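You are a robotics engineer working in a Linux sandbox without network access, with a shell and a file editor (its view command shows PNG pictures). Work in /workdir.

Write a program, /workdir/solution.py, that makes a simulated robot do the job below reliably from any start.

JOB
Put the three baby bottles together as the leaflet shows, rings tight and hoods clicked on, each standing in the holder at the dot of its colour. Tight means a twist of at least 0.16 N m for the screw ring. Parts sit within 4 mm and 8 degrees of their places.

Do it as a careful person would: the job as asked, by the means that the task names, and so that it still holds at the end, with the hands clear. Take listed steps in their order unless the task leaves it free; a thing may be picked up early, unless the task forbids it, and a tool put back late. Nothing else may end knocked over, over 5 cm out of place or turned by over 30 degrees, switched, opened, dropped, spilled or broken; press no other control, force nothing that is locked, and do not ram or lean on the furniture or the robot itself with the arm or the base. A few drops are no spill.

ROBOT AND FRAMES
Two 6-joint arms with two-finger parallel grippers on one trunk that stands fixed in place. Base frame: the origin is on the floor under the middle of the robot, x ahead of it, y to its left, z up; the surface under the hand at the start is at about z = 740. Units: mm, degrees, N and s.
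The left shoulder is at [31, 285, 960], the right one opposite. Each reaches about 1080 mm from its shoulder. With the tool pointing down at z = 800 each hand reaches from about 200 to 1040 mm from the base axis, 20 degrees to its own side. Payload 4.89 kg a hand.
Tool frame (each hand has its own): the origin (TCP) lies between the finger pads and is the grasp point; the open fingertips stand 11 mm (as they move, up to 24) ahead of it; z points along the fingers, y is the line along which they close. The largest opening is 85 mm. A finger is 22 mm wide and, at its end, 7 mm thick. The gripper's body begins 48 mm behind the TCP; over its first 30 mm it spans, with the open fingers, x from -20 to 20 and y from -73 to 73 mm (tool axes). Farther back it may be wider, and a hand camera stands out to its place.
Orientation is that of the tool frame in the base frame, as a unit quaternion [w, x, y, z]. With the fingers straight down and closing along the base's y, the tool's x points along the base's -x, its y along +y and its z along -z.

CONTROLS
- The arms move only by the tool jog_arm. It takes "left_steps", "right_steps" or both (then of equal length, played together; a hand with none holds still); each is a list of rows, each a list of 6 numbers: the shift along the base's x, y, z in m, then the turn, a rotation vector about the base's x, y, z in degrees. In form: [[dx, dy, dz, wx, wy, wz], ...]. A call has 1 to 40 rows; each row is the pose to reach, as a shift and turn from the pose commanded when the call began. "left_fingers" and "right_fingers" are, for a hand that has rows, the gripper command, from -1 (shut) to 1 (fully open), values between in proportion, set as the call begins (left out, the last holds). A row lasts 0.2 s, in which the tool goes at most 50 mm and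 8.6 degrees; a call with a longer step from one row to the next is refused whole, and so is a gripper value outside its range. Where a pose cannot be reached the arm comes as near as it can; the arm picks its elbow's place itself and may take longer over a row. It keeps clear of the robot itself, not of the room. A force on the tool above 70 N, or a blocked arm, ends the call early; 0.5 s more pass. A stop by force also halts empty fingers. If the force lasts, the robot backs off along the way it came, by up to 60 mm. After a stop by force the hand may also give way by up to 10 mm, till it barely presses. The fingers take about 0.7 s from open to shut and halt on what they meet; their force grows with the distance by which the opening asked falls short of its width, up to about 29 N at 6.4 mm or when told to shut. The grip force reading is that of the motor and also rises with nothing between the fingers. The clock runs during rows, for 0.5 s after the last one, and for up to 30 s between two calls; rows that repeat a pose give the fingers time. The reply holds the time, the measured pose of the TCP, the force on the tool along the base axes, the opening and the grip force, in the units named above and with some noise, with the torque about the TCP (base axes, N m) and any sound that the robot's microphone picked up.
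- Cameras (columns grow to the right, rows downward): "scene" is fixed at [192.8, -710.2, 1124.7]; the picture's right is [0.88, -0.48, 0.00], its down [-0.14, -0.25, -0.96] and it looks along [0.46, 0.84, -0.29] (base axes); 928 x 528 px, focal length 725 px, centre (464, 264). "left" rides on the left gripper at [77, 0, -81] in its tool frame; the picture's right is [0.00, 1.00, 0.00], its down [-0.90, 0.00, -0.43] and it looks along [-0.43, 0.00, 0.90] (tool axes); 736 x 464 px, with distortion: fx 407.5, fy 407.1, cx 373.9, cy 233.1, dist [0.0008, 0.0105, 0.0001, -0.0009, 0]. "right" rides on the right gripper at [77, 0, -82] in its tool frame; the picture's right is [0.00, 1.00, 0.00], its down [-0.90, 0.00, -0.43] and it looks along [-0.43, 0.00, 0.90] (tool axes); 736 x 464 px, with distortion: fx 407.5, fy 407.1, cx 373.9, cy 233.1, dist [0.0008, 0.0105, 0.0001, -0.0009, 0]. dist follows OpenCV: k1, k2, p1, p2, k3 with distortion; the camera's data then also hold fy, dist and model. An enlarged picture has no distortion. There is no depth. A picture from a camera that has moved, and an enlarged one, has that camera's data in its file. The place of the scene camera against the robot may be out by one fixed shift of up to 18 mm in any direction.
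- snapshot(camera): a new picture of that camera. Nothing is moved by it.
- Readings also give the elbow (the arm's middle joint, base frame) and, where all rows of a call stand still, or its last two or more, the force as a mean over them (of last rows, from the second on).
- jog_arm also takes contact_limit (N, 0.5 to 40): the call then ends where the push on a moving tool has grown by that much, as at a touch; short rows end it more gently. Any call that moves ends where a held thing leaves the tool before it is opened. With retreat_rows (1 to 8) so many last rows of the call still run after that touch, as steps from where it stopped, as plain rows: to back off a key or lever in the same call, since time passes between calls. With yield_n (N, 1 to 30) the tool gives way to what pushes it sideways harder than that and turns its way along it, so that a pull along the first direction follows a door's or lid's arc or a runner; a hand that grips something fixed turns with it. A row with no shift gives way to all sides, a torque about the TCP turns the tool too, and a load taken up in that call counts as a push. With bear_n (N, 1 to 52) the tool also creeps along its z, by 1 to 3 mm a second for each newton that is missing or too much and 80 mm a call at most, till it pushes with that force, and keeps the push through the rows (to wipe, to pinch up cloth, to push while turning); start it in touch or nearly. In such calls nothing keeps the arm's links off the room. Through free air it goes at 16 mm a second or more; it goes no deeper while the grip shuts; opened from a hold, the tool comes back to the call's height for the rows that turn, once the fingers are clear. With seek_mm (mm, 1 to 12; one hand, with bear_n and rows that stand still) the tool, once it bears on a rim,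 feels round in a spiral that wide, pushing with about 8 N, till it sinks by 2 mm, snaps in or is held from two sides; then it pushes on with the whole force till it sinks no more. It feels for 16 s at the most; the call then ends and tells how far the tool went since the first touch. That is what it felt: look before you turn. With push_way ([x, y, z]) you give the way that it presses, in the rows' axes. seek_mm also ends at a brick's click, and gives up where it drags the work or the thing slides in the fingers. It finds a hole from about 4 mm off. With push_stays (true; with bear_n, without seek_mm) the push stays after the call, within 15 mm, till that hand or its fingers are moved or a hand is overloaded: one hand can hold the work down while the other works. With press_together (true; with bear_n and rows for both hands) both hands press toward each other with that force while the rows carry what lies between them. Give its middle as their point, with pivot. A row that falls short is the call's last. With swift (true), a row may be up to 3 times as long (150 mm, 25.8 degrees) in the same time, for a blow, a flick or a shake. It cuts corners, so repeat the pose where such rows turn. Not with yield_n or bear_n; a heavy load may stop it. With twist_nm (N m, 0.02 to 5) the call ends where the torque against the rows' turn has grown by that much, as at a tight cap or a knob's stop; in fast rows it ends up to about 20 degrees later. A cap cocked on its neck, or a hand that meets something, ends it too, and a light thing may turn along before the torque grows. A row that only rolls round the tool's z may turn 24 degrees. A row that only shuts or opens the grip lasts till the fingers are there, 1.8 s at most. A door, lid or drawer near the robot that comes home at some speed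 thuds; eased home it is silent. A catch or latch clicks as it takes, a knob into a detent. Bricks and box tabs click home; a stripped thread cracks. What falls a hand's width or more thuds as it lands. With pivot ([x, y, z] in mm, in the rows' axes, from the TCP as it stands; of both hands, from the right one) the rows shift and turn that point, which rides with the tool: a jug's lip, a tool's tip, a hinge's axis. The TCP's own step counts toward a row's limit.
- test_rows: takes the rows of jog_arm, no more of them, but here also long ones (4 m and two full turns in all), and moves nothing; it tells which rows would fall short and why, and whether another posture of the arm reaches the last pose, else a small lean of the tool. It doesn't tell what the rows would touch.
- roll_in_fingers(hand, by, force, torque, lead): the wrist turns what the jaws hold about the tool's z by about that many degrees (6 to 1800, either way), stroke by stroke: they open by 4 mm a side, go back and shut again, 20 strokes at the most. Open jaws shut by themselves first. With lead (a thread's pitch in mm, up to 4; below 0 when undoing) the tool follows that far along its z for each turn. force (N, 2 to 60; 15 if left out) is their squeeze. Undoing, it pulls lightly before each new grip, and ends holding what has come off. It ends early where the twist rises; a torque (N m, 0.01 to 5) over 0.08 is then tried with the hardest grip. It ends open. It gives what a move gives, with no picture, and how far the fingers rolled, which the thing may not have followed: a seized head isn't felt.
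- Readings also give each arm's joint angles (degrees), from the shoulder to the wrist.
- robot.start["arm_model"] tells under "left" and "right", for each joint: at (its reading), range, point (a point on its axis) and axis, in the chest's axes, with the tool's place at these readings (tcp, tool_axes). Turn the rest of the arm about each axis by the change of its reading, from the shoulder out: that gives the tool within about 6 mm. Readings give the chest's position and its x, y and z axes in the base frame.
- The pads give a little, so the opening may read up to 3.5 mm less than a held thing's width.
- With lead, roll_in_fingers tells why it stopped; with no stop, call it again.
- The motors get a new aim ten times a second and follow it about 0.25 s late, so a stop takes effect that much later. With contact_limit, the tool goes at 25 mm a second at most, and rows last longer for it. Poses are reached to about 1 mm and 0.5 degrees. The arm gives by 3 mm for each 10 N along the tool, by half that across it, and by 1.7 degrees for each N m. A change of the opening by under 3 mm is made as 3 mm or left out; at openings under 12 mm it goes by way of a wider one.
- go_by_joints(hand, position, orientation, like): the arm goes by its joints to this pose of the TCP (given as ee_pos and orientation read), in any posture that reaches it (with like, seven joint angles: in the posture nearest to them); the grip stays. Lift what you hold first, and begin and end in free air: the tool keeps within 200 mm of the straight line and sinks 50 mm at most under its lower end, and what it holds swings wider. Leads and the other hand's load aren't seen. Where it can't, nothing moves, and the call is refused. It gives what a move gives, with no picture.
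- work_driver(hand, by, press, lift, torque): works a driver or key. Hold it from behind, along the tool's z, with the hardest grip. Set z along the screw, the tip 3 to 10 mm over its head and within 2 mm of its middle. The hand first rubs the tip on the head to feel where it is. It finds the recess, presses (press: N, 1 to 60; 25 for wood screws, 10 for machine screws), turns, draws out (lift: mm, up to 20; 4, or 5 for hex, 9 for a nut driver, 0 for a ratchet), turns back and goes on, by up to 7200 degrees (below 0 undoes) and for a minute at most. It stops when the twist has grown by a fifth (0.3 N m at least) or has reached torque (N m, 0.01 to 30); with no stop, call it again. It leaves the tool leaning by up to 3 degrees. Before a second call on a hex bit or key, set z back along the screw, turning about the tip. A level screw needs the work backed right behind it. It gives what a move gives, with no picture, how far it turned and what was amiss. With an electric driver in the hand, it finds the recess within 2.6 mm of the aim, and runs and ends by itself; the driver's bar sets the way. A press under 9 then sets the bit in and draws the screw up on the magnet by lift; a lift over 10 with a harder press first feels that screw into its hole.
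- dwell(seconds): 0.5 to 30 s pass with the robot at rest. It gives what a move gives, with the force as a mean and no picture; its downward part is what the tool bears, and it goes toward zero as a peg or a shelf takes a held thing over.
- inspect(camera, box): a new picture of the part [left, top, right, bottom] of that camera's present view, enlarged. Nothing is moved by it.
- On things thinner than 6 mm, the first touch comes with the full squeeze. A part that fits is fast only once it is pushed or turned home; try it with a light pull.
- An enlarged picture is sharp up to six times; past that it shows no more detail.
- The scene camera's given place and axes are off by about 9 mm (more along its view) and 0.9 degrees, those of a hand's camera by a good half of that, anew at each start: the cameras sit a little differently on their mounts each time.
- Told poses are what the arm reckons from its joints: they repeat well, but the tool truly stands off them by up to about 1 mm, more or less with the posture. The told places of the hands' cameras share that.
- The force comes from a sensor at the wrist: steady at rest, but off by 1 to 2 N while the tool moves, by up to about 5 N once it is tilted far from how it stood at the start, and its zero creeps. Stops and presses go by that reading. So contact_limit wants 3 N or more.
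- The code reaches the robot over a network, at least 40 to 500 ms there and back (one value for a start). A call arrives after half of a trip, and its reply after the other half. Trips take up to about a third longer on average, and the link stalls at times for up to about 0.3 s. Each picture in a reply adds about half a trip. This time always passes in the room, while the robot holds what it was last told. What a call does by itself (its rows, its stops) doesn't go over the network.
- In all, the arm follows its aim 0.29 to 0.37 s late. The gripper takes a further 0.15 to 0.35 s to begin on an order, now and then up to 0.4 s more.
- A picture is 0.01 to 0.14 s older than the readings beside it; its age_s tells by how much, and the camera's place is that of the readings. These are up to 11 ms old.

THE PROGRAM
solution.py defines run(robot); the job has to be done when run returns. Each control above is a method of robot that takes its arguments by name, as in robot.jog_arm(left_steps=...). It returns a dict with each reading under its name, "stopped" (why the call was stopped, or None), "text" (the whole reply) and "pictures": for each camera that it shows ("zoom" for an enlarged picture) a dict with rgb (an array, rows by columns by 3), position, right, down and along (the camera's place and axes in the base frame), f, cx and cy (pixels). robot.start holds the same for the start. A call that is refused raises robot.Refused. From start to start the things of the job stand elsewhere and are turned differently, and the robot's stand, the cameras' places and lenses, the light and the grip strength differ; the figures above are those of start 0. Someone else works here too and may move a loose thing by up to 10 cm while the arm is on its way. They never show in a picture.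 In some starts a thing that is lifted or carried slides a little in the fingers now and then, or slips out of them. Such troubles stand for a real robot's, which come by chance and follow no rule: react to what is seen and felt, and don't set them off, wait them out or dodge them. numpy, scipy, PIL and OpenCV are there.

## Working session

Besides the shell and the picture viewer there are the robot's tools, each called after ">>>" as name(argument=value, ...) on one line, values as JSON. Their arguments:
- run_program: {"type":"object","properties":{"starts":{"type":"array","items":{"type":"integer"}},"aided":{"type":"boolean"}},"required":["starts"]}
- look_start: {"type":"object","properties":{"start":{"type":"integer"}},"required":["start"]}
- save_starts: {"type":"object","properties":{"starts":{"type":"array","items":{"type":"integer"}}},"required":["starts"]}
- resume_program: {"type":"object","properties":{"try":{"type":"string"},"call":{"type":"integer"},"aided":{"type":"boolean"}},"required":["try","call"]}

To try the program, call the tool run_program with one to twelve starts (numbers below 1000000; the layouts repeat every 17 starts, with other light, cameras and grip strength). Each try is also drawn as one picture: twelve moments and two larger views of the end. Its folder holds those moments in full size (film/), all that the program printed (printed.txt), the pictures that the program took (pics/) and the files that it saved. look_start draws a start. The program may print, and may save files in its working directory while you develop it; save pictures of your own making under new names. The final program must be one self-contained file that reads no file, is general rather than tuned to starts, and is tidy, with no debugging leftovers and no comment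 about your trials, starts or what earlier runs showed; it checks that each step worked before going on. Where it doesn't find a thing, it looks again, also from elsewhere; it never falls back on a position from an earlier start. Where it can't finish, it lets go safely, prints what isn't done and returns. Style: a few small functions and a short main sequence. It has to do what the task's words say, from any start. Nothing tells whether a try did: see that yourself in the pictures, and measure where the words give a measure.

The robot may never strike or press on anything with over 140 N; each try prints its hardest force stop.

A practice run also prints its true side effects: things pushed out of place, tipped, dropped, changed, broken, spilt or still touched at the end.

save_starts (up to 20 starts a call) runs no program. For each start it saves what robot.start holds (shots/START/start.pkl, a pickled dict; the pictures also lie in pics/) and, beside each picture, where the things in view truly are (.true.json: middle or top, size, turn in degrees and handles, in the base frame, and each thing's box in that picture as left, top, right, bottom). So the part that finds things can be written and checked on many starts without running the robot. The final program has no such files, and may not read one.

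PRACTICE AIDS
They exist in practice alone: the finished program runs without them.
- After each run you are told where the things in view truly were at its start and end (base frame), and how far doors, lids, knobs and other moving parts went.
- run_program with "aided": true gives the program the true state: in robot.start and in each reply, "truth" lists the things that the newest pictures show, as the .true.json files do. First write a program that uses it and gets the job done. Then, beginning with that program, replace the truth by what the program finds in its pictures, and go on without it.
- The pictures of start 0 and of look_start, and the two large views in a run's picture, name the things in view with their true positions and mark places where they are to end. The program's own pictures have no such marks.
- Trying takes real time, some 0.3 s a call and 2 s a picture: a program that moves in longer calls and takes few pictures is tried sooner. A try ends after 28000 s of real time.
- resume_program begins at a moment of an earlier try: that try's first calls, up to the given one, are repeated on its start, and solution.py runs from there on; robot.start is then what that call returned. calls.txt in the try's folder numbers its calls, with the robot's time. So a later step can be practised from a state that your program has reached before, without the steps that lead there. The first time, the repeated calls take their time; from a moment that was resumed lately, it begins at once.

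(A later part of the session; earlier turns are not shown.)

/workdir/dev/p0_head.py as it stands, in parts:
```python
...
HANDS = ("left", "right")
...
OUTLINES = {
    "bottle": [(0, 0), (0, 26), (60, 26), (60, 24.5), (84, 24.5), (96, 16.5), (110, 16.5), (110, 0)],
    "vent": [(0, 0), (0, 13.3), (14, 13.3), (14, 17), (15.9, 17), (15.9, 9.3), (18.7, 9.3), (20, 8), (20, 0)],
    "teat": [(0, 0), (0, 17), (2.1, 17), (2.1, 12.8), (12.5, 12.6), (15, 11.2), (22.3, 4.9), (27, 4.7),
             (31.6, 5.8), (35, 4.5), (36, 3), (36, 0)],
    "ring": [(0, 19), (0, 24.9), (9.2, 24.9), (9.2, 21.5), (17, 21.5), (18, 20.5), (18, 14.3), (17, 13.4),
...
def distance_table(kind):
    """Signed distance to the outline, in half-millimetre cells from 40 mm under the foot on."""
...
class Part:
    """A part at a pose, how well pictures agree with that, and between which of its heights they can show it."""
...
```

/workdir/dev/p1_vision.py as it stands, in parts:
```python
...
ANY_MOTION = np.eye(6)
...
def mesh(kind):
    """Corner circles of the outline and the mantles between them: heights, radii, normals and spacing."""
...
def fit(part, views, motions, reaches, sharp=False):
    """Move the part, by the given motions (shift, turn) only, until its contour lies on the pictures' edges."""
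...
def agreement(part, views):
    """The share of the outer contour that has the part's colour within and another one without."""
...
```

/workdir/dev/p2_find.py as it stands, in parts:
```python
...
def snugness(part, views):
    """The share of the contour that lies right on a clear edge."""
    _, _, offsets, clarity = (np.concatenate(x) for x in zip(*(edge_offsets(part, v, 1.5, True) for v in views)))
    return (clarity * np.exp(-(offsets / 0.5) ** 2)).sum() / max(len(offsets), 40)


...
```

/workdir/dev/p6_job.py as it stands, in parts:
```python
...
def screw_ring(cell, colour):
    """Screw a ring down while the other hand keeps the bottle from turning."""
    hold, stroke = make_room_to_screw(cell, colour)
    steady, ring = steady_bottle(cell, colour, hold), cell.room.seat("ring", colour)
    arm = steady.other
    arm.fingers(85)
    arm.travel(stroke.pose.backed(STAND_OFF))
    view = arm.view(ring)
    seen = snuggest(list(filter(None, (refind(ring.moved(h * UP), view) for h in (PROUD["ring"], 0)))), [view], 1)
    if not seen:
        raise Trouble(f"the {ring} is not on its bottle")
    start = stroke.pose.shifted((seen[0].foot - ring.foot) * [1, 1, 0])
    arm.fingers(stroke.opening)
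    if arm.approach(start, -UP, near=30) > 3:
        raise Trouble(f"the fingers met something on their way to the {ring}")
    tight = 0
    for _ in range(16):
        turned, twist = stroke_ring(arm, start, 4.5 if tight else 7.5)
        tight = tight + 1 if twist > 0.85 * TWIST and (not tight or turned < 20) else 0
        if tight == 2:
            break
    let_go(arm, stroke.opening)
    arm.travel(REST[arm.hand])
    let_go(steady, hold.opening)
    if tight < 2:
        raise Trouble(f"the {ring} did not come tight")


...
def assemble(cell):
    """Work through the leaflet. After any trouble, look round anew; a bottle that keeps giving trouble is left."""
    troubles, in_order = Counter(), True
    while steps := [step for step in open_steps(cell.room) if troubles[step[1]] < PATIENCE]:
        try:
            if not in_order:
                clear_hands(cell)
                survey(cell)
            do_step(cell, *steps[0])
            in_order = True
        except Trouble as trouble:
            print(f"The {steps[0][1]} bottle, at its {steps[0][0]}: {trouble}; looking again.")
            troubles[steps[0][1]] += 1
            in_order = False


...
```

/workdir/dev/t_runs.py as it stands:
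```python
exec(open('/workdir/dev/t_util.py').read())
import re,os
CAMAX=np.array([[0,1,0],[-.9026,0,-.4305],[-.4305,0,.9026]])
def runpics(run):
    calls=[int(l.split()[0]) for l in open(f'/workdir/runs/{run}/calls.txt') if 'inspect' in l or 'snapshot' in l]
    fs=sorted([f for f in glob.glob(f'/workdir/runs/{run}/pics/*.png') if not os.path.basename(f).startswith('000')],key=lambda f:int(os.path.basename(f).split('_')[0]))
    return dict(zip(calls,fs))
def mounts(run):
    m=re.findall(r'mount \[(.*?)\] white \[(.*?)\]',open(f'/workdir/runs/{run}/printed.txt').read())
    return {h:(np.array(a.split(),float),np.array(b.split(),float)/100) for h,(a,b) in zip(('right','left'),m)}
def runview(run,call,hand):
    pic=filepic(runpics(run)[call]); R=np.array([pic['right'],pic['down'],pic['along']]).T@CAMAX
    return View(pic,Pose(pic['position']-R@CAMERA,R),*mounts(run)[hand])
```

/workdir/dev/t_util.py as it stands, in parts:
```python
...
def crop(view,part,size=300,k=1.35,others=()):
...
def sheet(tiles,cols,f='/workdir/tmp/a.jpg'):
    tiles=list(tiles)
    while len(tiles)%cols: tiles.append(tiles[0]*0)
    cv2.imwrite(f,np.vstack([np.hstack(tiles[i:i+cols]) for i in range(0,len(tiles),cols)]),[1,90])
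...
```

```bash
cd /workdir; ls runs | tail -8; for r in runs/015_*; do echo == $r; grep -c . $r/printed.txt; grep -E "stroke_ring|looking again|END|Not done" $r/printed.txt | cut -c1-130 | awk '{k=$0; sub(/^ *[0-9]+ +[0-9.]+ +/,"",k); printf "%s | ", k} END {print ""}' | sed 's/= stroke_ring//g; s/; looking again.//g' | cut -c1-2500; done
```

```text
012_start28
012_start29
013_start8
014_start8
015_start0
015_start3
015_start5
015_start8
== runs/015_start0
1922
The teal bottle, at its teat: the right arm was stopped in row 2 (right hand): the held thing left the tool; the commanded pose is | The teal bottle, at its teat: the right arm was stopped in row 1 (right hand): the held thing left the tool; the commanded pose is | The teal bottle, at its teat: the fingers missed the teat | The teal bottle, at its teat: the teat is not where it was | The teal bottle, at its teat: something is in the way of the teat | The pink bottle, at its teat: the teat would not stand | The pink bottle, at its teat: the teat would not stand | The pink bottle, at its teat: the teat would not stand | The pink bottle, at its teat: the teat would not stand | The pink bottle, at its teat: the teat would not stand | The pink bottle, at its teat: the teat would not stand | The pink bottle, at its teat: the teat would not stand | The pink bottle, at its teat: the teat would not stand | The pink bottle, at its teat: the teat would not stand |  (90.21 0)  |  (89.95 0)  |  (89.80 0)  |  (89.95 0)  |  (89.95 0)  |  (80.67 0.21)  |  (2.00 0.28)  | The yellow bottle, at its ring: the yellow bottle has moved | The yellow bottle, at its ring: the yellow bottle has moved | The yellow bottle, at its ring: the yellow bottle has moved | The yellow bottle, at its ring: the yellow bottle has moved | The yellow bottle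, at its ring: the yellow bottle has moved | The yellow bottle, at its ring: the yellow bottle has moved | The yellow bottle, at its ring: the yellow bottle has moved | The yellow bottle, at its ring: the yellow bottle has moved | The yellow bottle, at its ring: the yellow bottle has moved | Not done: teat (pink), ring (yellow), ring (pink), hood (yellow), hood (pink) | END cpu 253 | 
== runs/015_start3
950
The yellow bottle, at its bottle: the yellow bottle would not go onto its seat | The yellow bottle, at its teat: the right arm was stopped in row 4 (right hand): the held thing left the tool; the commanded pose  | The yellow bottle, at its teat: the right arm was stopped in row 2 (right hand): the held thing left the tool; the commanded pose  | The pink bottle, at its teat: the left arm was stopped in row 3 (left hand): the held thing left the tool; the commanded pose is n | The teal bottle, at its ring: the teal bottle has moved | The teal bottle, at its ring: the teal bottle has moved | The teal bottle, at its ring: the teal bottle has moved | The teal bottle, at its ring: the teal bottle has moved | The teal bottle, at its ring: the teal bottle has moved | The teal bottle, at its ring: the teal bottle has moved | The teal bottle, at its ring: the teal bottle has moved | The teal bottle, at its ring: the teal bottle has moved | The teal bottle, at its ring: the teal bottle has moved |  (90.35 0)  |  (89.83 0)  |  (89.77 0)  |  (90.29 0)  |  (89.83 0)  |  (81.27 0.24)  |  (2.81 0.32)  |  (89.92 0)  |  (89.71 0)  |  (89.66 0)  |  (89.70 0)  |  (89.81 0)  |  (80.99 0.21)  |  (8.53 0.28)  | Not done: ring (teal), hood (teal) | END cpu 90 | 
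== runs/015_start5
786
The yellow bottle, at its bottle: the yellow bottle is not where it was | The yellow bottle, at its bottle: the yellow bottle is not where it was | The teal bottle, at its vent: the fingers missed the vent | The teal bottle, at its teat: the left arm was stopped in row 4 (left hand): the held thing left the tool; the commanded pose is n | The yellow bottle, at its teat: no way to take the teat and stand it up | The yellow bottle, at its teat: the teat is not where it was | The yellow bottle, at its vent: no vent is to be seen | The yellow bottle, at its vent: no vent is to be seen | The yellow bottle, at its vent: no vent is to be seen | The yellow bottle, at its vent: no vent is to be seen | The yellow bottle, at its vent: no vent is to be seen | The pink bottle, at its teat: the teat has moved | The pink bottle, at its teat: the teat has moved | The pink bottle, at its teat: no way to take the teat and stand it up | The pink bottle, at its teat: no way to take the teat and stand it up | The pink bottle, at its teat: no way to take the teat and stand it up | The pink bottle, at its teat: no way to take the teat and stand it up | The pink bottle, at its teat: no way to take the teat and stand it up | The pink bottle, at its teat: no way to take the teat and stand it up | The pink bottle, at its teat: no way to take the teat and stand it up |  (89.80 0)  |  (89.59 0)  |  (89.95 0)  |  (89.84 0)  |  (89.59 0)  |  (84.44 0.30)  |  (1.81 0.31)  | Not done: vent (yellow), teat (yellow), teat (pink), ring (yellow), ring (pink), hood (yellow), hood (pink) | END cpu 287 | 
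== runs/015_start8
644
The teal bottle, at its ring: the teal bottle has moved | The teal bottle, at its ring: the teal bottle has moved | The teal bottle, at its ring: the teal bottle has moved | The teal bottle, at its ring: the teal bottle has moved | The teal bottle, at its ring: the teal bottle has moved | The teal bottle, at its ring: the teal bottle has moved | The teal bottle, at its ring: the teal bottle has moved | The teal bottle, at its ring: the teal bottle has moved | The teal bottle, at its ring: the teal bottle has moved | The yellow bottle, at its ring: the yellow bottle has moved | The yellow bottle, at its ring: the yellow bottle has moved | The yellow bottle, at its ring: the yellow bottle has moved | The yellow bottle, at its ring: the yellow bottle has moved | The yellow bottle, at its ring: the yellow bottle has moved | The yellow bottle, at its ring: the yellow bottle has moved | The yellow bottle, at its ring: the yellow bottle has moved | The yellow bottle, at its ring: the yellow bottle has moved | The yellow bottle, at its ring: the yellow bottle has moved | The pink bottle, at its ring: the pink bottle has moved |  (89.59 0)  |  (89.95 0)  |  (89.85 0)  |  (90.06 0)  |  (89.99 0)  |  (80.84 0.25)  |  (1.85 0.24)  | Not done: ring (teal), ring (yellow), hood (teal), hood (yellow) | END cpu 76 | 
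```

```bash
cd /workdir; sed -n 1,150p runs/015_start8/printed.txt | cut -c1-190
```

```text
   5    6.7  calibrate  right
  23   30.3     mount [ 6.6  2.8 -8.3  0.2 -0.  -0.4] white [ 1.6 -5.3] H[689.1 150.  756. ] -2.30
  23   30.3  calibrate  left
  43   59.2     mount [-1.1 -1.4  9.7  0.5 -0.4 -0.3] white [-0.2 -4. ] H[687.6 151.1 756. ] -2.28
  43   59.2  survey 
  71   94.0  H[689.2 149.8 756. ] -2.21 [[677.0, 151.0, 767.0]] leaflet [888. 141. 740.]
  71   94.0      <pink hood [790.  184.2 750.5] t1 s1.00 [err [ 0.8 -1.   1. ] true tilt 0]>
  71   94.0      <teal hood [689.5 -50.2 750.2] t1 s1.00 [err [ 1.7 -1.2  0.7] true tilt 0]>
  71   94.0      <vent [597.9 383.  749.1] t5 s1.00 [err [ 1.2 -0.2 -1. ] true tilt 0]>
  71   94.0      <vent [635.6 443.5 748.4] t15 s1.00 [err [ 0.9  0.7 -2. ] true tilt 0]>
  71   94.0      <vent [566.7 102.8 748.3] t24 s0.99 [err [ 2.4  0.4 -2.6] true tilt 0]>
  71   94.0      <teal ring [722.9 331.9 749.6] t2 s0.99 [err [ 1.2 -0.9 -0.4] true tilt 0]>
  71   94.0      <yellow hood [807.4 345.  750.2] t4 s0.98 [err [ 1.8 -0.4  0.6] true tilt 0]>
  71   94.0      <pink ring [741.6 462.1 749.7] t3 s0.97 [err [ 1.   0.1 -0.3] true tilt 0]>
  71   94.0      <teat [ 551.2 -205.9  745.5] t23 s0.95 [err [ 1.2 -1.1 -0.9] true tilt 20]>
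  71   94.0      <yellow bottle [828.8 472.4 751.1] t3 s0.90 [err [ 1.  -0.9  1. ] true tilt 0]>
  71   94.0      <yellow ring [ 614.8 -167.3  749.9] t5 s0.90 [err [ 0.8 -1.1 -0.1] true tilt 0]>
  71   94.0      <teat [539.6 -97.9 750.4] t2 s0.82 [err [ 0.8 -0.8  0.4] true tilt 0]>
  71   94.0      <teat [610.  -87.9 750.2] t1 s0.83 [err [ 0.7 -1.   0.2] true tilt 0]>
  71   94.0      <pink bottle [ 803.4 -130.1  752.3] t2 s0.82 [err [ 0.5 -0.3  2.3] true tilt 0]>
  71   94.0      <teal bottle [769.3 -34.  751.2] t2 s0.80 [err [ 0.4 -0.7  1.2] true tilt 0]>
  71   94.0  built {'teal': [], 'yellow': [], 'pink': []}
  71   94.0  do_step  bottle teal
  71   94.0   examine  <teal bottle [769.3 -34.  751.2] t2 s0.80 [err [ 0.4 -0.7  1.2] true tilt 0]> right
  79  115.7    = study <teal bottle [768.6 -33.2 752.1] t0 s0.82 [err [ 1.3 -1.1  2.1] true tilt 0]> 
  79  115.7   = examine <teal bottle [768.4 -33.  750. ] t0 s0.86 [err [ 1.4 -1.   0. ] true tilt 0]> 
  79  115.7   take  <teal bottle [768.4 -33.  750. ] t0 s0.86 [err [ 1.4 -1.   0. ] true tilt 0]> <left h74 lean0 op67 m12 tilt0>
  84  127.4    = refind <teal bottle [767.5 -32.  750. ] t0 s0.78 [err [ 0.5 -0.   0. ] true tilt 0]> 
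  87  134.9      approach left [767.5 -32.  833.3] short 0.4 off [ 0.8 -0.5  0.4] F [0.7 0.7 0.7]
  88  136.9      fingers left 0 -> 48.4 27.1 F [0.8 0.4 2.8]
  90  139.8   = take left 
  90  139.8   lower_onto left bottle teal P[692.5 235.7 989.3]
  94  144.5     = refind <teal bottle [691.9 236.6 905.3] t0 s0.89 [err [1.2 0.5 0.3] true tilt 0]> 
  94  144.5    = check_hold 0.98 
  94  144.5    = sight_holder None 
  94  144.5        H[687.5 151.5 756. ] -2.25
  96  151.3      * stopped in row 17 (left hand): the force on the tool changed by as much as was asked; the commanded pose now l [] [691.6 236.8 839.7] F [0.5 0.5 0.6]
  96  151.3      approach left [691.2 236.8 839.8] short -0.1 off [ 0.4  0.  -0.1] F [0.5 0.5 0.6]
  96  151.3   = lower_onto <teal bottle [690.8 237.4 756. ] t0 s0.00 [err [0.8 0.4 0. ] true tilt 0]> 
  99  155.7   off_seat  left <teal bottle [690.8 237.4 756. ] t0 s0.00 [err [0.8 0.4 0. ] true tilt 0]>
 100  155.7    = refind <teal bottle [692.1 237.4 756. ] t0 s0.81 [err [2.1 0.4 0. ] true tilt 0]> 
 100  155.7  do_step  bottle yellow
 100  155.7   examine  <yellow bottle [828.8 472.4 751.1] t3 s0.90 [err [ 1.  -0.9  1. ] true tilt 0]> left
 107  168.6    = study <yellow bottle [826.4 473.3 751.6] t1 s0.88 [err [0.5 0.  1.6] true tilt 0]> 
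 107  168.6   = examine <yellow bottle [825.7 473.4 750. ] t0 s0.86 [err [0.7 0.4 0. ] true tilt 0]> 
 107  168.6   take  <yellow bottle [825.7 473.4 750. ] t0 s0.86 [err [0.7 0.4 0. ] true tilt 0]> <left h74 lean0 op67 m12 tilt0>
 110  172.7    = refind <yellow bottle [826.  473.5 750. ] t0 s0.93 [err [1.  0.5 0. ] true tilt 0]> 
 113  180.4      approach left [826.  473.5 833.3] short 0.3 off [0.4 0.4 0.3] F [ 0.4 -0.3  0. ]
 114  182.6      fingers left 0 -> 48.8 26.8 F [ 0.4 -0.7  2. ]
 116  185.5   = take left 
 116  185.5   lower_onto left bottle yellow P[687.5 151.5 989.3]
 120  190.5     = refind <yellow bottle [686.3 152.  905.3] t0 s0.91 [err [ 0.5 -0.2  0.3] true tilt 0]> 
 120  190.5    = check_hold 0.15 
 120  190.5    = sight_holder None 
 120  190.5        H[687.3 151.  756. ] -2.31
 122  197.2      * stopped in row 17 (left hand): the force on the tool changed by as much as was asked; the commanded pose now l [] [687.7 150.3 839.8] F [0.6 0.5 1.5]
 122  197.2      approach left [688.2 150.6 839.8] short 0.0 off [-0.5 -0.3  0. ] F [0.6 0.5 1.5]
 122  197.2   = lower_onto <yellow bottle [687.3 151.  756. ] t0 s0.00 [err [0.3 1.  0. ] true tilt 0]> 
 125  201.4   off_seat  left <yellow bottle [687.3 151.  756. ] t0 s0.00 [err [0.3 1.  0. ] true tilt 0]>
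 126  201.4    = refind <yellow bottle [688.3 150.4 756. ] t0 s0.73 [err [1.3 0.4 0. ] true tilt 0]> 
 126  201.4  do_step  bottle pink
 126  201.4   examine  <pink bottle [ 803.4 -130.1  752.3] t2 s0.82 [err [ 0.5 -0.3  2.3] true tilt 0]> right
 134  216.9    = study <pink bottle [ 803.1 -129.8  751.4] t1 s0.93 [err [ 1.4 -0.3  1.4] true tilt 0]> 
 134  216.9   = examine <pink bottle [ 802.7 -129.5  750. ] t0 s0.94 [err [ 1.7 -0.5  0. ] true tilt 0]> 
 134  216.9   take  <pink bottle [ 802.7 -129.5  750. ] t0 s0.94 [err [ 1.7 -0.5  0. ] true tilt 0]> <right h74 lean0 op67 m12 tilt0>
 137  223.2    = refind <pink bottle [ 802.8 -129.5  750. ] t0 s0.83 [err [ 1.8 -0.5  0. ] true tilt 0]> 
 140  231.2      approach right [ 802.8 -129.5  833.3] short -0.2 off [ 0.5 -0.2 -0.2] F [-0.6 -0.4  0.5]
 141  233.4      fingers right 0 -> 48.8 26.6 F [-0.4 -0.3  0.2]
 143  236.2   = take right 
 143  236.2   lower_onto right bottle pink P[683.9  65.1 989.3]
 147  240.7     = refind <pink bottle [683.7  65.2 906. ] t0 s0.79 [err [ 1.9 -0.7  0. ] true tilt 0]> 
 147  240.7    = check_hold 0.44 
 147  240.7    = sight_holder None 
 147  240.7        H[689.1 150.  756. ] -2.32
 149  247.5      * stopped in row 17 (right hand): the force on the tool changed by as much as was asked; the commanded pose now  [] [686.1  63.1 839.9] F [0.  0.  0.6]
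 149  247.5      approach right [685.9  63.6 839.5] short 0.4 off [ 0.2 -0.5  0.4] F [0.  0.  0.6]
 149  247.5   = lower_onto <pink bottle [685.7  64.  756. ] t0 s0.00 [err [1.7 0.  0. ] true tilt 0]> 
 152  251.7   off_seat  right <pink bottle [685.7  64.  756. ] t0 s0.00 [err [ 1.7 -1.   0. ] true tilt 0]>
 153  251.7    = refind <pink bottle [687.2  63.4 756. ] t0 s0.80 [err [ 3.2 -1.6  0. ] true tilt 0]> 
 153  251.7  do_step  vent teal
 153  251.7   examine  <vent [597.9 383.  749.1] t5 s1.00 [err [ 1.2 -0.2 -1. ] true tilt 0]> left
 162  268.3    = study <vent [595.4 382.8 751. ] t2 s1.00 [err [-0.3  0.1  1. ] true tilt 0]> 
 162  268.3   = examine <vent [595.7 383.3 750. ] t0 s1.00 [err [-0.3  0.3  0. ] true tilt 0]> 
 162  268.3   take  <vent [595.7 383.3 750. ] t0 s1.00 [err [-0.3  0.3  0. ] true tilt 0]> <left h15 lean0 op52 m12 tilt0>
 165  274.6    = refind <vent [595.4 383.5 750. ] t0 s1.00 [err [-0.6  0.5  0. ] true tilt 0]> 
 168  280.7      approach left [595.4 383.5 784. ] short -0.1 off [ 0.4 -0.3 -0.1] F [ 0.4 -0.2  0.4]
 169  282.2      fingers left 0 -> 33.7 26.7 F [0.3 0.  0.5]
 171  285.1   = take left 
 171  285.1   lower_onto left vent teal P[692.6 235.9 981. ]
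 175  289.4     = refind <vent [692.7 236.1 946.6] t0 s0.81 [err [ 0.6  0.1 -0.4] true tilt 0]> 
 175  289.4    = check_hold 0.59 
 175  289.4    = sight_holder None 
 175  289.4        H[687.7 151.4 756. ] -2.27
 177  295.3      * stopped in row 17 (left hand): the force on the tool changed by as much as was asked; the commanded pose now l [] [691.3 236.7 888. ] F [0.8 0.4 0.9]
 177  295.3      approach left [690.7 237.  886.2] short 1.8 off [ 0.6 -0.3  1.8] F [0.8 0.4 0.9]
 177  295.3   = lower_onto <vent [691.1 237.4 852. ] t0 s0.00 [err [ 0.1  0.4 -2. ] true tilt 0]> 
 180  299.5   off_seat  left <vent [691.1 237.4 852. ] t0 s0.00 [err [0.1 0.4 0. ] true tilt 0]>
 181  299.5    = refind <vent [691.  237.5 852. ] t0 s1.00 [err [0.  0.5 0. ] true tilt 0]> 
 181  299.5  do_step  vent yellow
 181  299.5   examine  <vent [566.7 102.8 748.3] t24 s0.99 [err [ 2.4  0.4 -2.6] true tilt 0]> left
 189  312.2    = study <vent [561.9  99.1 751.2] t2 s0.99 [err [0.2 0.4 1.2] true tilt 0]> 
 189  312.2   = examine <vent [562.4  99.6 750. ] t0 s1.00 [err [0.4 0.6 0. ] true tilt 0]> 
 189  312.2   take  <vent [562.4  99.6 750. ] t0 s1.00 [err [0.4 0.6 0. ] true tilt 0]> <left h15 lean0 op52 m12 tilt0>
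 193  320.0    = refind <vent [562.2  99.2 750. ] t0 s1.00 [err [0.2 0.2 0. ] true tilt 0]> 
 196  326.2      approach left [562.2  99.2 784. ] short -0.2 off [ 0.6 -0.2 -0.2] F [ 1.1 -0.4 -0.6]
 197  328.4      fingers left 0 -> 33.7 26.7 F [ 0.7 -0.3 -0.6]
 199  331.4   = take left 
 199  331.4   lower_onto left vent yellow P[687.7 151.4 981. ]
 203  335.4     = refind <vent [687.4 152.2 946.9] t0 s0.90 [err [ 0.4  0.2 -0.1] true tilt 0]> 
 203  335.4    = check_hold 0.89 
 203  335.4    = sight_holder None 
 203  335.4        H[687.5 151.4 756. ] -2.31
 205  341.3      * stopped in row 17 (left hand): the force on the tool changed by as much as was asked; the commanded pose now l [] [688.  150.5 888.3] F [ 0.6 -0.4  0.5]
 205  341.3      approach left [687.4 151.  886.1] short 2.2 off [ 0.6 -0.5  2.2] F [ 0.6 -0.4  0.5]
 205  341.3   = lower_onto <vent [687.5 151.4 852. ] t0 s0.00 [err [-0.5  1.4 -2. ] true tilt 0]> 
 208  345.6   off_seat  left <vent [687.5 151.4 852. ] t0 s0.00 [err [0.5 0.4 0. ] true tilt 0]>
 209  345.6    = refind <vent [687.2 151.4 852. ] t0 s1.00 [err [0.2 0.4 0. ] true tilt 0]> 
 209  345.6  do_step  vent pink
 209  345.6   examine  <vent [635.6 443.5 748.4] t15 s1.00 [err [ 0.9  0.7 -2. ] true tilt 0]> left
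 216  359.1    = study <vent [632.9 442.  751.2] t2 s0.99 [err [0.1 0.8 1.2] true tilt 0]> 
 216  359.1   = examine <vent [633.3 441.7 750. ] t0 s1.00 [err [0.3 0.7 0. ] true tilt 0]> 
 216  359.1   take  <vent [633.3 441.7 750. ] t0 s1.00 [err [0.3 0.7 0. ] true tilt 0]> <left h15 lean0 op52 m12 tilt0>
 219  362.6    = refind <vent [633. 442. 750.] t0 s1.00 [err [0. 1. 0.] true tilt 0]> 
 222  369.0      approach left [633. 442. 784.] short -0.1 off [-0.5 -0.  -0.1] F [1.  0.9 0. ]
 223  371.2      fingers left 0 -> 33.1 26.6 F [ 0.9  0.7 -0.1]
 225  374.0   = take left 
 225  374.0   lower_onto left vent pink P[684.   65.5 981. ]
 229  379.2     = refind <vent [684.6  66.4 946.3] t0 s0.93 [err [ 0.6  0.4 -0.7] true tilt 1]> 
 229  379.2    = check_hold 1.43 
 229  379.2    = sight_holder None 
 229  379.2        H[687.5 151.1 756. ] -2.30
 231  385.1      * stopped in row 17 (left hand): the force on the tool changed by as much as was asked; the commanded pose now l [] [683.6  64.3 888.5] F [0.6 0.  0.8]
 231  385.1      approach left [683.1  64.8 885.9] short 2.6 off [ 0.5 -0.5  2.6] F [0.6 0.  0.8]
 231  385.1   = lower_onto <vent [684.1  65.1 852. ] t0 s0.00 [err [ 0.1  1.1 -3. ] true tilt 0]> 
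 234  389.3   off_seat  left <vent [684.1  65.1 852. ] t0 s0.00 [err [0.1 1.1 0. ] true tilt 0]>
 235  389.3    = refind <vent [684.2  64.8 852. ] t0 s1.00 [err [0.2 0.8 0. ] true tilt 0]> 
 235  389.3  do_step  teat teal
 235  389.3   examine  <teat [610.  -87.9 750.2] t1 s0.83 [err [ 0.7 -1.   0.2] true tilt 0]> right
 244  407.3    = study <teat [610.4 -87.3 751. ] t0 s0.90 [err [ 1.5 -0.2  1. ] true tilt 0]> 
 244  407.3   = examine <teat [610.3 -87.4 750. ] t0 s0.90 [err [ 1.3 -0.4  0. ] true tilt 0]> 
 244  407.3   take  <teat [610.3 -87.4 750. ] t0 s0.90 [err [ 1.3 -0.4  0. ] true tilt 0]> <left h8 lean0 op43 m8 tilt0>
 250  419.3    = refind <teat [608.9 -86.7 750. ] t0 s0.82 [err [-0.1  0.3  0. ] true tilt 0]> 
 253  426.3      approach left [608.9 -86.7 778.2] short -0.0 off [ 0.4  0.  -0. ] F [ 0.2  0.1 -0.2]
 254  427.6      fingers left 22 -> 23.6 2.9 F [0.9 0.7 0.1]
 256  430.5   = take left 
 256  430.5   lower_onto left teat teal P[691.  237.  991.2]
 260  435.6     = refind <teat [689.8 236.8 963.3] t0 s0.69 [err [-0.2 -0.2  0.3] true tilt 0]> 
 260  435.6    = check_hold 0.18 
 260  435.6    = sight_holder None 
 260  435.6        H[687.3 151.4 756. ] -2.27
```

```bash
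cd /workdir; for r in runs/015_start3 runs/015_start5 runs/015_start0; do echo == $r; grep -n -B6 -A3 "left the tool" $r/printed.txt | grep -v "looking again" | cut -c1-175 | head -60; done
```

```text
== runs/015_start3
307- 440  747.8    = study <teat [650.3 -78.6 751.4] t0 s0.90 [err [0.3 1.5 1.4] true tilt 0]> 
308- 440  747.8   = examine <teat [650.5 -78.5 750. ] t0 s0.85 [err [0.5 1.5 0. ] true tilt 0]> 
309- 440  747.8   take  <teat [650.5 -78.5 750. ] t0 s0.85 [err [0.5 1.5 0. ] true tilt 0]> <right h8 lean0 op43 m8 tilt0>
310- 443  751.4    = refind <teat [650.5 -78.6 750. ] t0 s0.75 [err [0.5 1.4 0. ] true tilt 0]> 
311- 446  758.2      approach right [650.5 -78.6 778.2] short 0.2 off [ 0.4 -0.1  0.2] F [ 0.  -1.2  0.3]
312- 447  759.5      fingers right 22 -> 23.7 3.9 F [-0.4 -1.  -0.1]
313: 448  761.5      * stopped in row 4 (right hand): the held thing left the tool; the commanded pose is now the measured one [] [650.6 -78.9 798.7] F [-0.7 -1.  -0.8]
314: 448  761.5    !! take the right arm was stopped in row 4 (right hand): the held thing left the tool; the commanded pose is now the measured one
315: 448  761.5   !! do_step the right arm was stopped in row 4 (right hand): the held thing left the tool; the commanded pose is now the measured one
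317- 448  761.5  clear_hands 
318- 448  761.5   put_away right
319- 448  761.5    put_down right <right h8 lean0 op43 m7 tilt0> <teat [806.6  -0.1 750. ] t0 s0.75 [err [157.6  78.9   0. ] true tilt 0]>
--
397- 509  846.0    = study <teat [650.4 -77.4 751.4] t0 s0.89 [err [1.4 1.6 1.4] true tilt 0]> 
398- 509  846.0   = examine <teat [650.4 -77.4 750. ] t0 s0.85 [err [1.4 1.6 0. ] true tilt 0]> 
399- 509  846.0   take  <teat [650.4 -77.4 750. ] t0 s0.85 [err [1.4 1.6 0. ] true tilt 0]> <right h8 lean0 op43 m8 tilt0>
400- 512  849.3    = refind <teat [650.3 -78.  750. ] t0 s0.74 [err [1.3 1.  0. ] true tilt 0]> 
401- 515  856.2      approach right [650.3 -78.  778.2] short -0.5 off [-0.2 -0.6 -0.5] F [-0.8 -1.6  0.4]
402- 516  858.2      fingers right 22 -> 21.6 9.9 F [-0.8 -1.3  0. ]
403: 517  859.0      * stopped in row 2 (right hand): the held thing left the tool; the commanded pose is now the measured one [] [650.  -78.4 786.4] F [-0.1 -1.2 -0.3]
404: 517  859.0    !! take the right arm was stopped in row 2 (right hand): the held thing left the tool; the commanded pose is now the measured one
405: 517  859.0   !! do_step the right arm was stopped in row 2 (right hand): the held thing left the tool; the commanded pose is now the measured one
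407- 517  859.0  clear_hands 
408- 517  859.0   put_away right
409- 517  859.0    put_down right <right h8 lean0 op43 m7 tilt0> <teat [806.6  -0.1 750. ] t0 s0.74 [err [157.6  77.9   0. ] true tilt 0]>
--
506- 604  990.0    = study <teat [ 664.  -134.6  751.3] t0 s0.89 [err [1.  1.5 1.3] true tilt 0]> 
507- 604  990.0   = examine <teat [ 664.1 -134.5  750. ] t0 s0.84 [err [1.1 1.5 0. ] true tilt 0]> 
508- 604  990.0   take  <teat [ 664.1 -134.5  750. ] t0 s0.84 [err [1.1 1.5 0. ] true tilt 0]> <left h8 lean0 op43 m8 tilt0>
509- 609 1000.4    = refind <teat [ 662.8 -135.6  750. ] t0 s0.80 [err [-0.2  0.4  0. ] true tilt 0]> 
510- 612 1007.4      approach left [ 662.8 -135.6  778.2] short 0.9 off [-0.1 -0.5  0.9] F [0.  0.3 0.9]
511- 613 1009.5      fingers left 22 -> 19.5 21.1 F [-0.2  0.2  0.6]
512: 614 1010.4      * stopped in row 3 (left hand): the held thing left the tool; the commanded pose is now the measured one [] [ 662.8 -136.3  792.3] F [-0.3 -0.2  0.5]
513: 614 1010.4    !! take the left arm was stopped in row 3 (left hand): the held thing left the tool; the commanded pose is now the measured one
514: 614 1010.4   !! do_step the left arm was stopped in row 3 (left hand): the held thing left the tool; the commanded pose is now the measured one
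516- 614 1010.4  clear_hands 
517- 614 1010.4   put_away left
518- 614 1010.4    put_down left <left h8 lean0 op43 m8 tilt0> <teat [627.2 -42.8 750. ] t0 s0.80 [err [-35.8  93.2   0. ] true tilt 0]>
== runs/015_start5
263- 437  758.4    = study <teat [596.9   0.2 751.2] t0 s0.83 [err [-0.1 -0.7  1.2] true tilt 0]> 
264- 437  758.4   = examine <teat [596.8   0.2 750. ] t0 s0.85 [err [-0.2 -0.8  0. ] true tilt 0]> 
265- 437  758.4   take  <teat [596.8   0.2 750. ] t0 s0.85 [err [-0.2 -0.8  0. ] true tilt 0]> <left h8 lean0 op43 m8 tilt0>
266- 440  764.8    = refind <teat [597.4  -0.  750. ] t0 s0.77 [err [ 0.4 -1.   0. ] true tilt 0]> 
267- 443  772.0      approach left [597.4  -0.  778.2] short 0.7 off [0.2 0.7 0.7] F [-0.3  0.   0.2]
268- 444  773.4      fingers left 22 -> 23.2 3.4 F [-0.1  0.1  0.2]
269: 445  774.8      * stopped in row 4 (left hand): the held thing left the tool; the commanded pose is now the measured one [] [597.5   0.7 798.4] F [ 0.2  0.2 -0.7]
270: 445  774.8    !! take the left arm was stopped in row 4 (left hand): the held thing left the tool; the commanded pose is now the measured one
271: 445  774.8   !! do_step the left arm was stopped in row 4 (left hand): the held thing left the tool; the commanded pose is now the measured one
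273- 445  774.8  clear_hands 
274- 451  785.1  survey 
275- 478  817.6  H[686.  139.7 756. ] 0.03 [[676.0, 140.0, 767.0]] leaflet [886. 140. 740.]
== runs/015_start0
196- 323  621.8    = study <teat [524.4  -3.2 750.5] t0 s0.88 [err [ 0.4 -0.2  0.5] true tilt 0]> 
197- 323  621.8   = examine <teat [524.5  -3.2 750. ] t0 s0.87 [err [ 0.5 -0.2  0. ] true tilt 0]> 
198- 323  621.8   take  <teat [524.5  -3.2 750. ] t0 s0.87 [err [ 0.5 -0.2  0. ] true tilt 0]> <right h8 lean0 op43 m8 tilt0>
199- 326  626.3    = refind <teat [524.6  -2.7 750. ] t0 s0.73 [err [0.6 0.3 0. ] true tilt 0]> 
200- 329  634.1      approach right [524.6  -2.7 778.2] short -0.9 off [-0.2  0.3 -0.9] F [-0.4  0.9  0.7]
201- 330  635.5      fingers right 22 -> 22.6 10.6 F [0.2 0.7 1.1]
202: 331  636.6      * stopped in row 2 (right hand): the held thing left the tool; the commanded pose is now the measured one [] [524.   -2.6 789.4] F [-0.6  0.2  0.4]
203: 331  636.6    !! take the right arm was stopped in row 2 (right hand): the held thing left the tool; the commanded pose is now the measured one
204: 331  636.6   !! do_step the right arm was stopped in row 2 (right hand): the held thing left the tool; the commanded pose is now the measured one
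206- 331  636.6  clear_hands 
207- 337  647.9  survey 
208- 365  686.2  H[636.7  89.4 756. ] 0.01 [[626.0, 90.0, 767.0]] leaflet [828. 107. 740.]
--
221- 373  705.0    = study <teat [524.2  -3.  750.6] t0 s0.86 [err [ 0.3 -0.1  0.6] true tilt 0]> 
222- 373  705.0   = examine <teat [524.3  -3.1 750. ] t0 s0.85 [err [ 0.3 -0.1  0. ] true tilt 0]> 
223- 373  705.0   take  <teat [524.3  -3.1 750. ] t0 s0.85 [err [ 0.3 -0.1  0. ] true tilt 0]> <right h8 lean0 op43 m8 tilt0>
224- 376  712.3    = refind <teat [524.9  -3.2 750. ] t0 s0.73 [err [ 0.9 -0.2  0. ] true tilt 0]> 
225- 379  720.1      approach right [524.9  -3.2 778.2] short -0.5 off [ 0.2  0.2 -0.5] F [0.4 0.3 1. ]
226- 380  722.9      fingers right 22 -> 25.4 0.3 F [ 0.2 -0.2  1.2]
227: 381  723.7      * stopped in row 1 (right hand): the held thing left the tool; the commanded pose is now the measured one [] [524.9  -2.9 783.2] F [0.3 0.8 0.3]
228: 381  723.7    !! take the right arm was stopped in row 1 (right hand): the held thing left the tool; the commanded pose is now the measured one
229: 381  723.7   !! do_step the right arm was stopped in row 1 (right hand): the held thing left the tool; the commanded pose is now the measured one
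231- 381  723.7  clear_hands 
232- 381  723.7   put_away right
233- 381  723.7    put_down right <right h8 lean0 op43 m5 tilt0> <teat [556. 303. 750.] t0 s0.73 [err [ 32. 306.  -1.] true tilt 0]>
234: 382  725.4       * stopped in row 4 (right hand): the held thing left the tool; the commanded pose is now the measured one [] [524.6  -3.3 894. ] F [0.5 0.6 0.3]
235: 382  725.4     !! put_down the right arm was stopped in row 4 (right hand): the held thing left the tool; the commanded pose is now the measured one
236- 382  725.4    put_down right <right h8 lean0 op43 m8 tilt0> <teat [756.  63. 750.] t0 s0.73 [err [233.  67.   0.] true tilt 0]>
237- 386  731.2      = refind None 
238- 386  731.2      = refind None 
--
327- 438  809.8   examine  <teat [523.2  -4.3 751.4] t0 s0.76 [err [ 0.3 -0.2  1.4] true tilt 0]> right
328- 446  827.9    = study <teat [523.3  -3.6 750.8] t0 s0.88 [err [0.3 0.5 0.8] true tilt 0]> 
329- 446  827.9   = examine <teat [523.4  -3.6 750. ] t0 s0.86 [err [0.4 0.4 0. ] true tilt 0]> 
330- 446  827.9   take  <teat [523.4  -3.6 750. ] t0 s0.86 [err [0.4 0.4 0. ] true tilt 0]> <right h8 lean0 op43 m8 tilt0>
331- 449  832.8    = refind <teat [523.8  -3.2 750. ] t0 s0.73 [err [0.8 0.8 0. ] true tilt 0]> 
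332- 452  840.6      approach right [523.8  -3.2 778.2] short 0.5 off [0.5 0.2 0.5] F [0.1 0.2 1.3]
333: 453  843.3      * stopped in row 1 (right hand): the held thing left the tool; the commanded pose is now the measured one [] [524.3  -3.  778.7] F [0.2 0.4 1.4]
334- 453  843.3      fingers right 22 -> 32.0 0.1 F [0.2 0.4 1.4]
335- 453  843.3    !! take the fingers missed the teat
336- 453  843.3   !! do_step the fingers missed the teat
```

```bash
cd /workdir; cat > dev/t_low.py <<'E'
import sys,re
for r in sys.argv[1:]:
    print('==',r); cur=None; out=[]
    for l in open(f'runs/{r}/printed.txt'):
        m=re.search(r'^ *(\d+) .* lower_onto (\w+) (\w+) (\w+) P',l)
        if m: cur=[m[1],m[2][0],m[3],m[4][0]]; out.append(cur)
        elif cur is not None:
            m=re.search(r'short (\S+)',l)
            if m: cur.append(m[1])
            if '= lower_onto' in l or '!! lower_onto' in l:
                e=re.search(r'err \[(.*?)\]',l); cur.append('['+' '.join(e[1].split())+']' if e else 'FAIL'); cur=None
    print(' | '.join(' '.join(o) for o in out))
E
python3 dev/t_low.py 014_start8 015_start8 015_start0 015_start5 015_start3; grep -n "lower_onto left bottle yellow\|lower_onto right bottle yellow" runs/015_start3/printed.txt | head -2
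```

```text
== 014_start8

== 015_start8
90 l bottle t -0.1 [0.8 0.4 0.] | 116 l bottle y 0.0 [0.3 1. 0.] | 143 r bottle p 0.4 [1.7 0. 0.] | 171 l vent t 1.8 [0.1 0.4 -2.] | 199 l vent y 2.2 [-0.5 1.4 -2.] | 225 l vent p 2.6 [0.1 1.1 -3.] | 256 l teat t 1.4 [-0.3 0.3 -2.] | 283 r teat y 1.4 [2.1 -0.9 -2.] | 336 r teat p 1.3 [0.5 0.9 -2.] | 364 l ring t -0.6 [-0.2 1.3 0.] | 716 r ring y -0.7 [1.1 -1.1 0.] | 1062 l ring p -0.7 [0.2 0.3 0.] | 1185 l hood p -2.5 [0.8 -0. -2.]
== 015_start0
88 r bottle t 0.2 [1.6 0.3 0.] | 166 l bottle y -0.3 [1.3 -0. 0.] | 194 r bottle p -0.1 [0.5 -0.1 0.] | 222 l vent t 1.8 [0.4 -0.4 -2.] | 276 l vent y 0.5 [0.2 0.3 -1.] | 304 l vent p 2.9 [0.3 -0. -3.] | 503 r teat t -0.3 [7.5 1.1 -10.] | 694 r teat t 2.3 [0.7 0.4 -2.] | 747 r teat y 1.8 [0.4 0.8 -2.] | 2211 l ring t -0.4 [-0.8 -0.5 0.] | 2291 r ring y -0.4 [-0.3 -0.2 0.] | 2640 r hood t -0.4 [0.4 1. -1.]
== 015_start5
90 l bottle t -0.3 [1.5 0.2 0.] | 237 l bottle y 0.0 [1.4 -1. 0.] | 264 r bottle p 0.0 [-0.4 -0.1 0.] | 339 l vent t 1.8 [0.5 -0.1 -2.] | 365 l vent y 1.3 [0.3 -1. -1.] | 420 l vent p 1.7 [1.4 -1.2 -2.] | 493 l teat t 2.5 [0.4 -0.9 -2.] | 520 r teat y -0.3 [7.7 0.1 -9.] | 644 r teat y 24.8 25.0 24.8 24.5 24.9 -0.8 [4.7 1.9 -8.] | 1608 l ring t -0.3 [0.6 -0.8 0.] | 1693 l hood t -2.2 [1.7 -1.3 0.]
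== 015_start3
85 r bottle t 2.9 [1.3 1.3 0.] | 165 l bottle y 4.7 4.7 29.2 29.1 30.3 4.6 FAIL | 261 l bottle y -0.1 [-1.5 0.3 0.] | 316 l bottle p 0.3 [-0.8 0.4 0.] | 342 l vent t 2.2 [-0.2 0.7 -2.] | 368 l vent y 1.2 [-0.4 0.5 -2.] | 395 l vent p 0.7 [-0.8 1.6 -1.] | 422 r teat t 2.6 [-2.3 0.3 -4.] | 586 r teat y 2.0 [-0.7 -0.1 -2.] | 680 l teat p -0.7 [-0.9 4.4 -5.] | 706 l ring t -0.4 [-0.2 0.6 0.] | 1039 r ring y 8.3 -0.5 [0.5 2. 0.] | 1124 l ring p 8.5 -0.6 [-0.7 1.8 0.] | 1214 l hood y -0.6 [1. 0.4 0.] | 1248 l hood p 6.2 5.2 6.0 6.3 7.2 -0.4 [-0.5 2.3 0.]
110: 165  279.7   lower_onto left bottle yellow P[726.  120.1 989.3]
184: 261  424.8   lower_onto left bottle yellow P[725.9 121.2 989.3]
```

```bash
cd /workdir; n=$(grep -n "lower_onto .* bottle yellow" runs/015_start3/printed.txt | head -1 | cut -d: -f1); sed -n "$((n-12)),$((n+28))p" runs/015_start3/printed.txt | cut -c1-170; head -c 1500 shots/3/pics/000_left.true.json
```

```text
 144  243.3       * stopped in row 15 (left hand): the force on the tool changed by as much as was asked; the commanded pose now l [] [617.8 217.2 828.4] F [ 3.6 -0.7 -1.
 144  243.3       approach left [617.2 216.9 825.6] short 2.8 off [0.6 0.3 2.8] F [ 3.6 -0.7 -1.1]
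 147  247.3    = put_down <yellow bottle [624.1 217.7 752.8] t0 s0.97 [err [7.  0.5 2.8] true tilt 0]> 
 147  247.3   = move_part <yellow bottle [624.1 217.7 752.8] t0 s0.97 [err [7.  0.5 2.8] true tilt 0]> 
 147  247.3   examine  <yellow bottle [624.1 217.7 752.8] t0 s0.97 [err [7.  0.5 2.8] true tilt 0]> left
 156  264.2    = study <yellow bottle [616.7 217.3 752.3] t0 s0.83 [err [-0.2  0.5  2.3] true tilt 0]> 
 156  264.2   = examine <yellow bottle [617.  217.6 750. ] t0 s0.81 [err [-0.   0.6  0. ] true tilt 0]> 
 156  264.2   take  <yellow bottle [617.  217.6 750. ] t0 s0.81 [err [-0.   0.6  0. ] true tilt 0]> <left h74 lean0 op67 m12 tilt0>
 159  267.7    = refind <yellow bottle [617.5 217.2 750. ] t0 s0.74 [err [0.5 0.2 0. ] true tilt 0]> 
 162  275.1      approach left [617.5 217.2 833.3] short 0.4 off [0.4 0.5 0.4] F [-0.3 -0.1  0.8]
 163  277.0      fingers left 0 -> 47.1 31.8 F [-0.2  0.   0.5]
 165  279.7   = take left 
 165  279.7   lower_onto left bottle yellow P[726.  120.1 989.3]
 169  285.7     = refind <yellow bottle [725.5 119.2 905.8] t0 s0.93 [err [-0.4  0.3  4.8] true tilt 0]> 
 169  285.7    = check_hold 0.87 
 169  285.7    = sight_holder None 
 169  285.7        H[724.9 119.6 756. ] -256.69
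 171  292.1      * stopped in row 16 (left hand): the force on the tool changed by as much as was asked; the commanded pose now l [] [725.1 119.7 844.5] F [-0.2 -0.1  1.5
 171  292.1      approach left [724.9 120.  839.8] short 4.7 off [ 0.2 -0.3  4.7] F [-0.2 -0.1  1.5]
 176  296.7     = refind <yellow bottle [725.9 119.6 905.3] t0 s0.93 [err [-0.4 -0.5  4.3] true tilt 0]> 
 176  296.7    = check_hold 0.32 
 176  296.7    = sight_holder None 
 176  296.7        H[724.8 119.9 756. ] -256.64
 178  302.9      * stopped in row 15 (left hand): the force on the tool changed by as much as was asked; the commanded pose now l [] [725.4 120.3 844.5] F [0.2 0.3 1.1]
 178  302.9      approach left [724.8 120.6 839.8] short 4.7 off [ 0.6 -0.3  4.7] F [0.2 0.3 1.1]
 183  307.8     = refind <yellow bottle [725.4 119.5 905.4] t0 s0.92 [err [-1.   0.3  4.4] true tilt 0]> 
 183  307.8    = check_hold 0.13 
 183  307.8    = sight_holder None 
 183  307.8        H[724.8 120.  756. ] -256.59
 185  312.3      * stopped in row 7 (left hand): the force on the tool changed by as much as was asked; the commanded pose now li [] [726.7 120.1 869. ] F [-0.6 -0.4  1.6
 185  312.3      approach left [726.4 120.7 839.8] short 29.2 off [ 0.3 -0.6 29.2] F [-0.6 -0.4  1.6]
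 190  317.0     = refind <yellow bottle [725.9 119.7 905.5] t0 s0.93 [err [-1.1  0.7  4.5] true tilt 0]> 
 190  317.0    = check_hold 0.32 
 190  317.0    = sight_holder None 
 190  317.0        H[724.5 120.2 756. ] -256.61
 192  321.4      * stopped in row 7 (left hand): the force on the tool changed by as much as was asked; the commanded pose now li [] [724.1 120.1 868.9] F [ 0.5 -0.7  1. 
 192  321.4      approach left [723.3 120.6 839.8] short 29.1 off [ 0.8 -0.5 29.1] F [ 0.5 -0.7  1. ]
 197  326.1     = refind <yellow bottle [725.  119.9 905.7] t0 s0.93 [err [-0.9 -0.5  4.7] true tilt 0]> 
 197  326.1    = check_hold 0.21 
 197  326.1    = sight_holder None 
 197  326.1        H[724.6 119.9 756. ] -256.61
{"time_s": 0.0, "things": [{"name": "bottle holder", "centre": [728.0, 110.0, 767.0], "size": [262.0, 96.0, 34.0], "yaw": 13.0, "tilt": 0, "foot_top_z": [750.0, 784.0], "box": [-5, 11, 187, 311]}, {"name": "baby bottle", "centre": [835.0, -61.0, 805.0], "size": [52.0, 52.0, 110.0], "yaw": 4.0, "tilt": 0, "foot_top_z": [750.0, 860.0]}, {"name": "vent insert", "centre": [585.0, 313.0, 760.0], "size": [34.0, 34.0, 20.0], "yaw": 119.0, "tilt": 0, "foot_top_z": [750.0, 770.0], "box": [273, 0, 321, 28]}, {"name": "bottle teat", "centre": [641.0, -9.0, 768.0], "size": [34.0, 34.0, 36.0], "yaw": 60.0, "tilt": 0, "foot_top_z": [750.0, 786.0]}, {"name": "baby bottle", "centre": [953.0, 471.0, 766.0], "size": [52.0, 52.0, 110.0], "yaw": 99.0, "tilt": 90, "foot_top_z": [737.0, 795.0], "box": [439, 332, 491, 433]}, {"name": "vent insert", "centre": [549.0, 169.0, 760.0], "size": [34.0, 34.0, 20.0], "yaw": 132.0, "tilt": 0, "foot_top_z": [750.0, 770.0]}, {"name": "bottle teat", "centre": [650.0, -80.0, 768.0], "size": [34.0, 34.0, 36.0], "yaw": 172.0, "tilt": 0, "foot_top_z": [750.0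, 786.0]}, {"name": "baby bottle", "centre": [836.0, -170.0, 805.0], "size": [52.0, 52.0, 110.0], "yaw": -62.0, "tilt": 0, "foot_top_z": [750.0, 860.0]}, {"name": "vent insert", "centre": [778.0, 441.0, 760.0], "size": [34.0, 34.0, 20.0], "yaw": 45.0, "tilt": 0, "foot_top_z": [750.0, 770.0], "box": [435, 224, 472, 260]}, {"name": "bottle teat", "centre": [564.0, -21.0, 768.0], "size": [34.0, 34.0, 36.0], "yaw": 
```

```bash
cd /workdir; cat > dev/t_sleeve.py <<'E'
exec(open('/workdir/dev/t_runs.py').read())
cases=[]
for run in ['015_start8','015_start0','015_start5','015_start3']:
    pics=runpics(run); hand=None
    for l in open(f'runs/{run}/printed.txt'):
        m=re.search(r'^ *(\d+) .* = study <(\w+) bottle \[(.*?)\] t(\d+) ',l)
        if m and int(m[4])<5:
            n=int(m[1]); calls=sorted(c for c in pics if c<=n)[-2:]
            best=None
            for hand in HANDS:
                vs=[runview(run,c,hand) for c in calls]
                p=Part('bottle',m[2],np.array(m[3].split(),float)); s=snugness(p,vs)+agreement(p,vs)
                if best is None or s>best[0]: best=(s,p,vs)
            cases.append(best[1:])
print(len(cases))
def trial(top,r,rb=24.5,sh=84,nk=96,rn=16.5):
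    global SLEEVE_TOP
    SLEEVE_TOP=top
    OUTLINES['bottle']=[(0,0),(0,r),(top,r),(top,rb),(sh,rb),(nk,rn),(110,rn),(110,0)]
    mesh.cache_clear(); distance_table.cache_clear()
    fs=[fit(p,vs,ANY_MOTION,(2,1.5,1,1),sharp=True) for p,vs in cases]
    sn=[snugness(f,vs) for f,(p,vs) in zip(fs,cases)]
    print(top,r,rb,sh,nk,rn,'snug %.3f min %.2f score %.3f z %.2f tilt %.2f'%(np.mean(sn),min(sn),np.mean([f.score for f in fs]),np.mean([f.foot[2] for f in fs]),np.mean([f.tilt for f in fs])))
    return fs
if __name__=='__main__':
    for top in (58,59,60,61,62):
        for r in (25.5,26): fs=trial(top,r)
    fs=trial(60,26)
    sheet([crop(v,f,520,1.05) for f,(p,vs) in list(zip(fs,cases))[:9:4] for v in vs],3)
E
python3 dev/t_sleeve.py
```

```text
16
58 25.5 24.5 84 96 16.5 snug 0.440 min 0.38 score 0.873 z 750.93 tilt 0.46
58 26 24.5 84 96 16.5 snug 0.432 min 0.34 score 0.835 z 751.26 tilt 0.59
59 25.5 24.5 84 96 16.5 snug 0.447 min 0.39 score 0.883 z 750.78 tilt 0.36
59 26 24.5 84 96 16.5 snug 0.420 min 0.34 score 0.857 z 751.42 tilt 0.56
60 25.5 24.5 84 96 16.5 snug 0.459 min 0.39 score 0.881 z 750.38 tilt 0.40
60 26 24.5 84 96 16.5 snug 0.422 min 0.34 score 0.865 z 750.94 tilt 0.68
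61 25.5 24.5 84 96 16.5 snug 0.463 min 0.39 score 0.881 z 750.01 tilt 0.45
61 26 24.5 84 96 16.5 snug 0.439 min 0.36 score 0.865 z 750.30 tilt 0.81
62 25.5 24.5 84 96 16.5 snug 0.442 min 0.36 score 0.877 z 750.04 tilt 0.51
62 26 24.5 84 96 16.5 snug 0.434 min 0.34 score 0.863 z 750.02 tilt 0.86
60 26 24.5 84 96 16.5 snug 0.422 min 0.34 score 0.865 z 750.94 tilt 0.68
```

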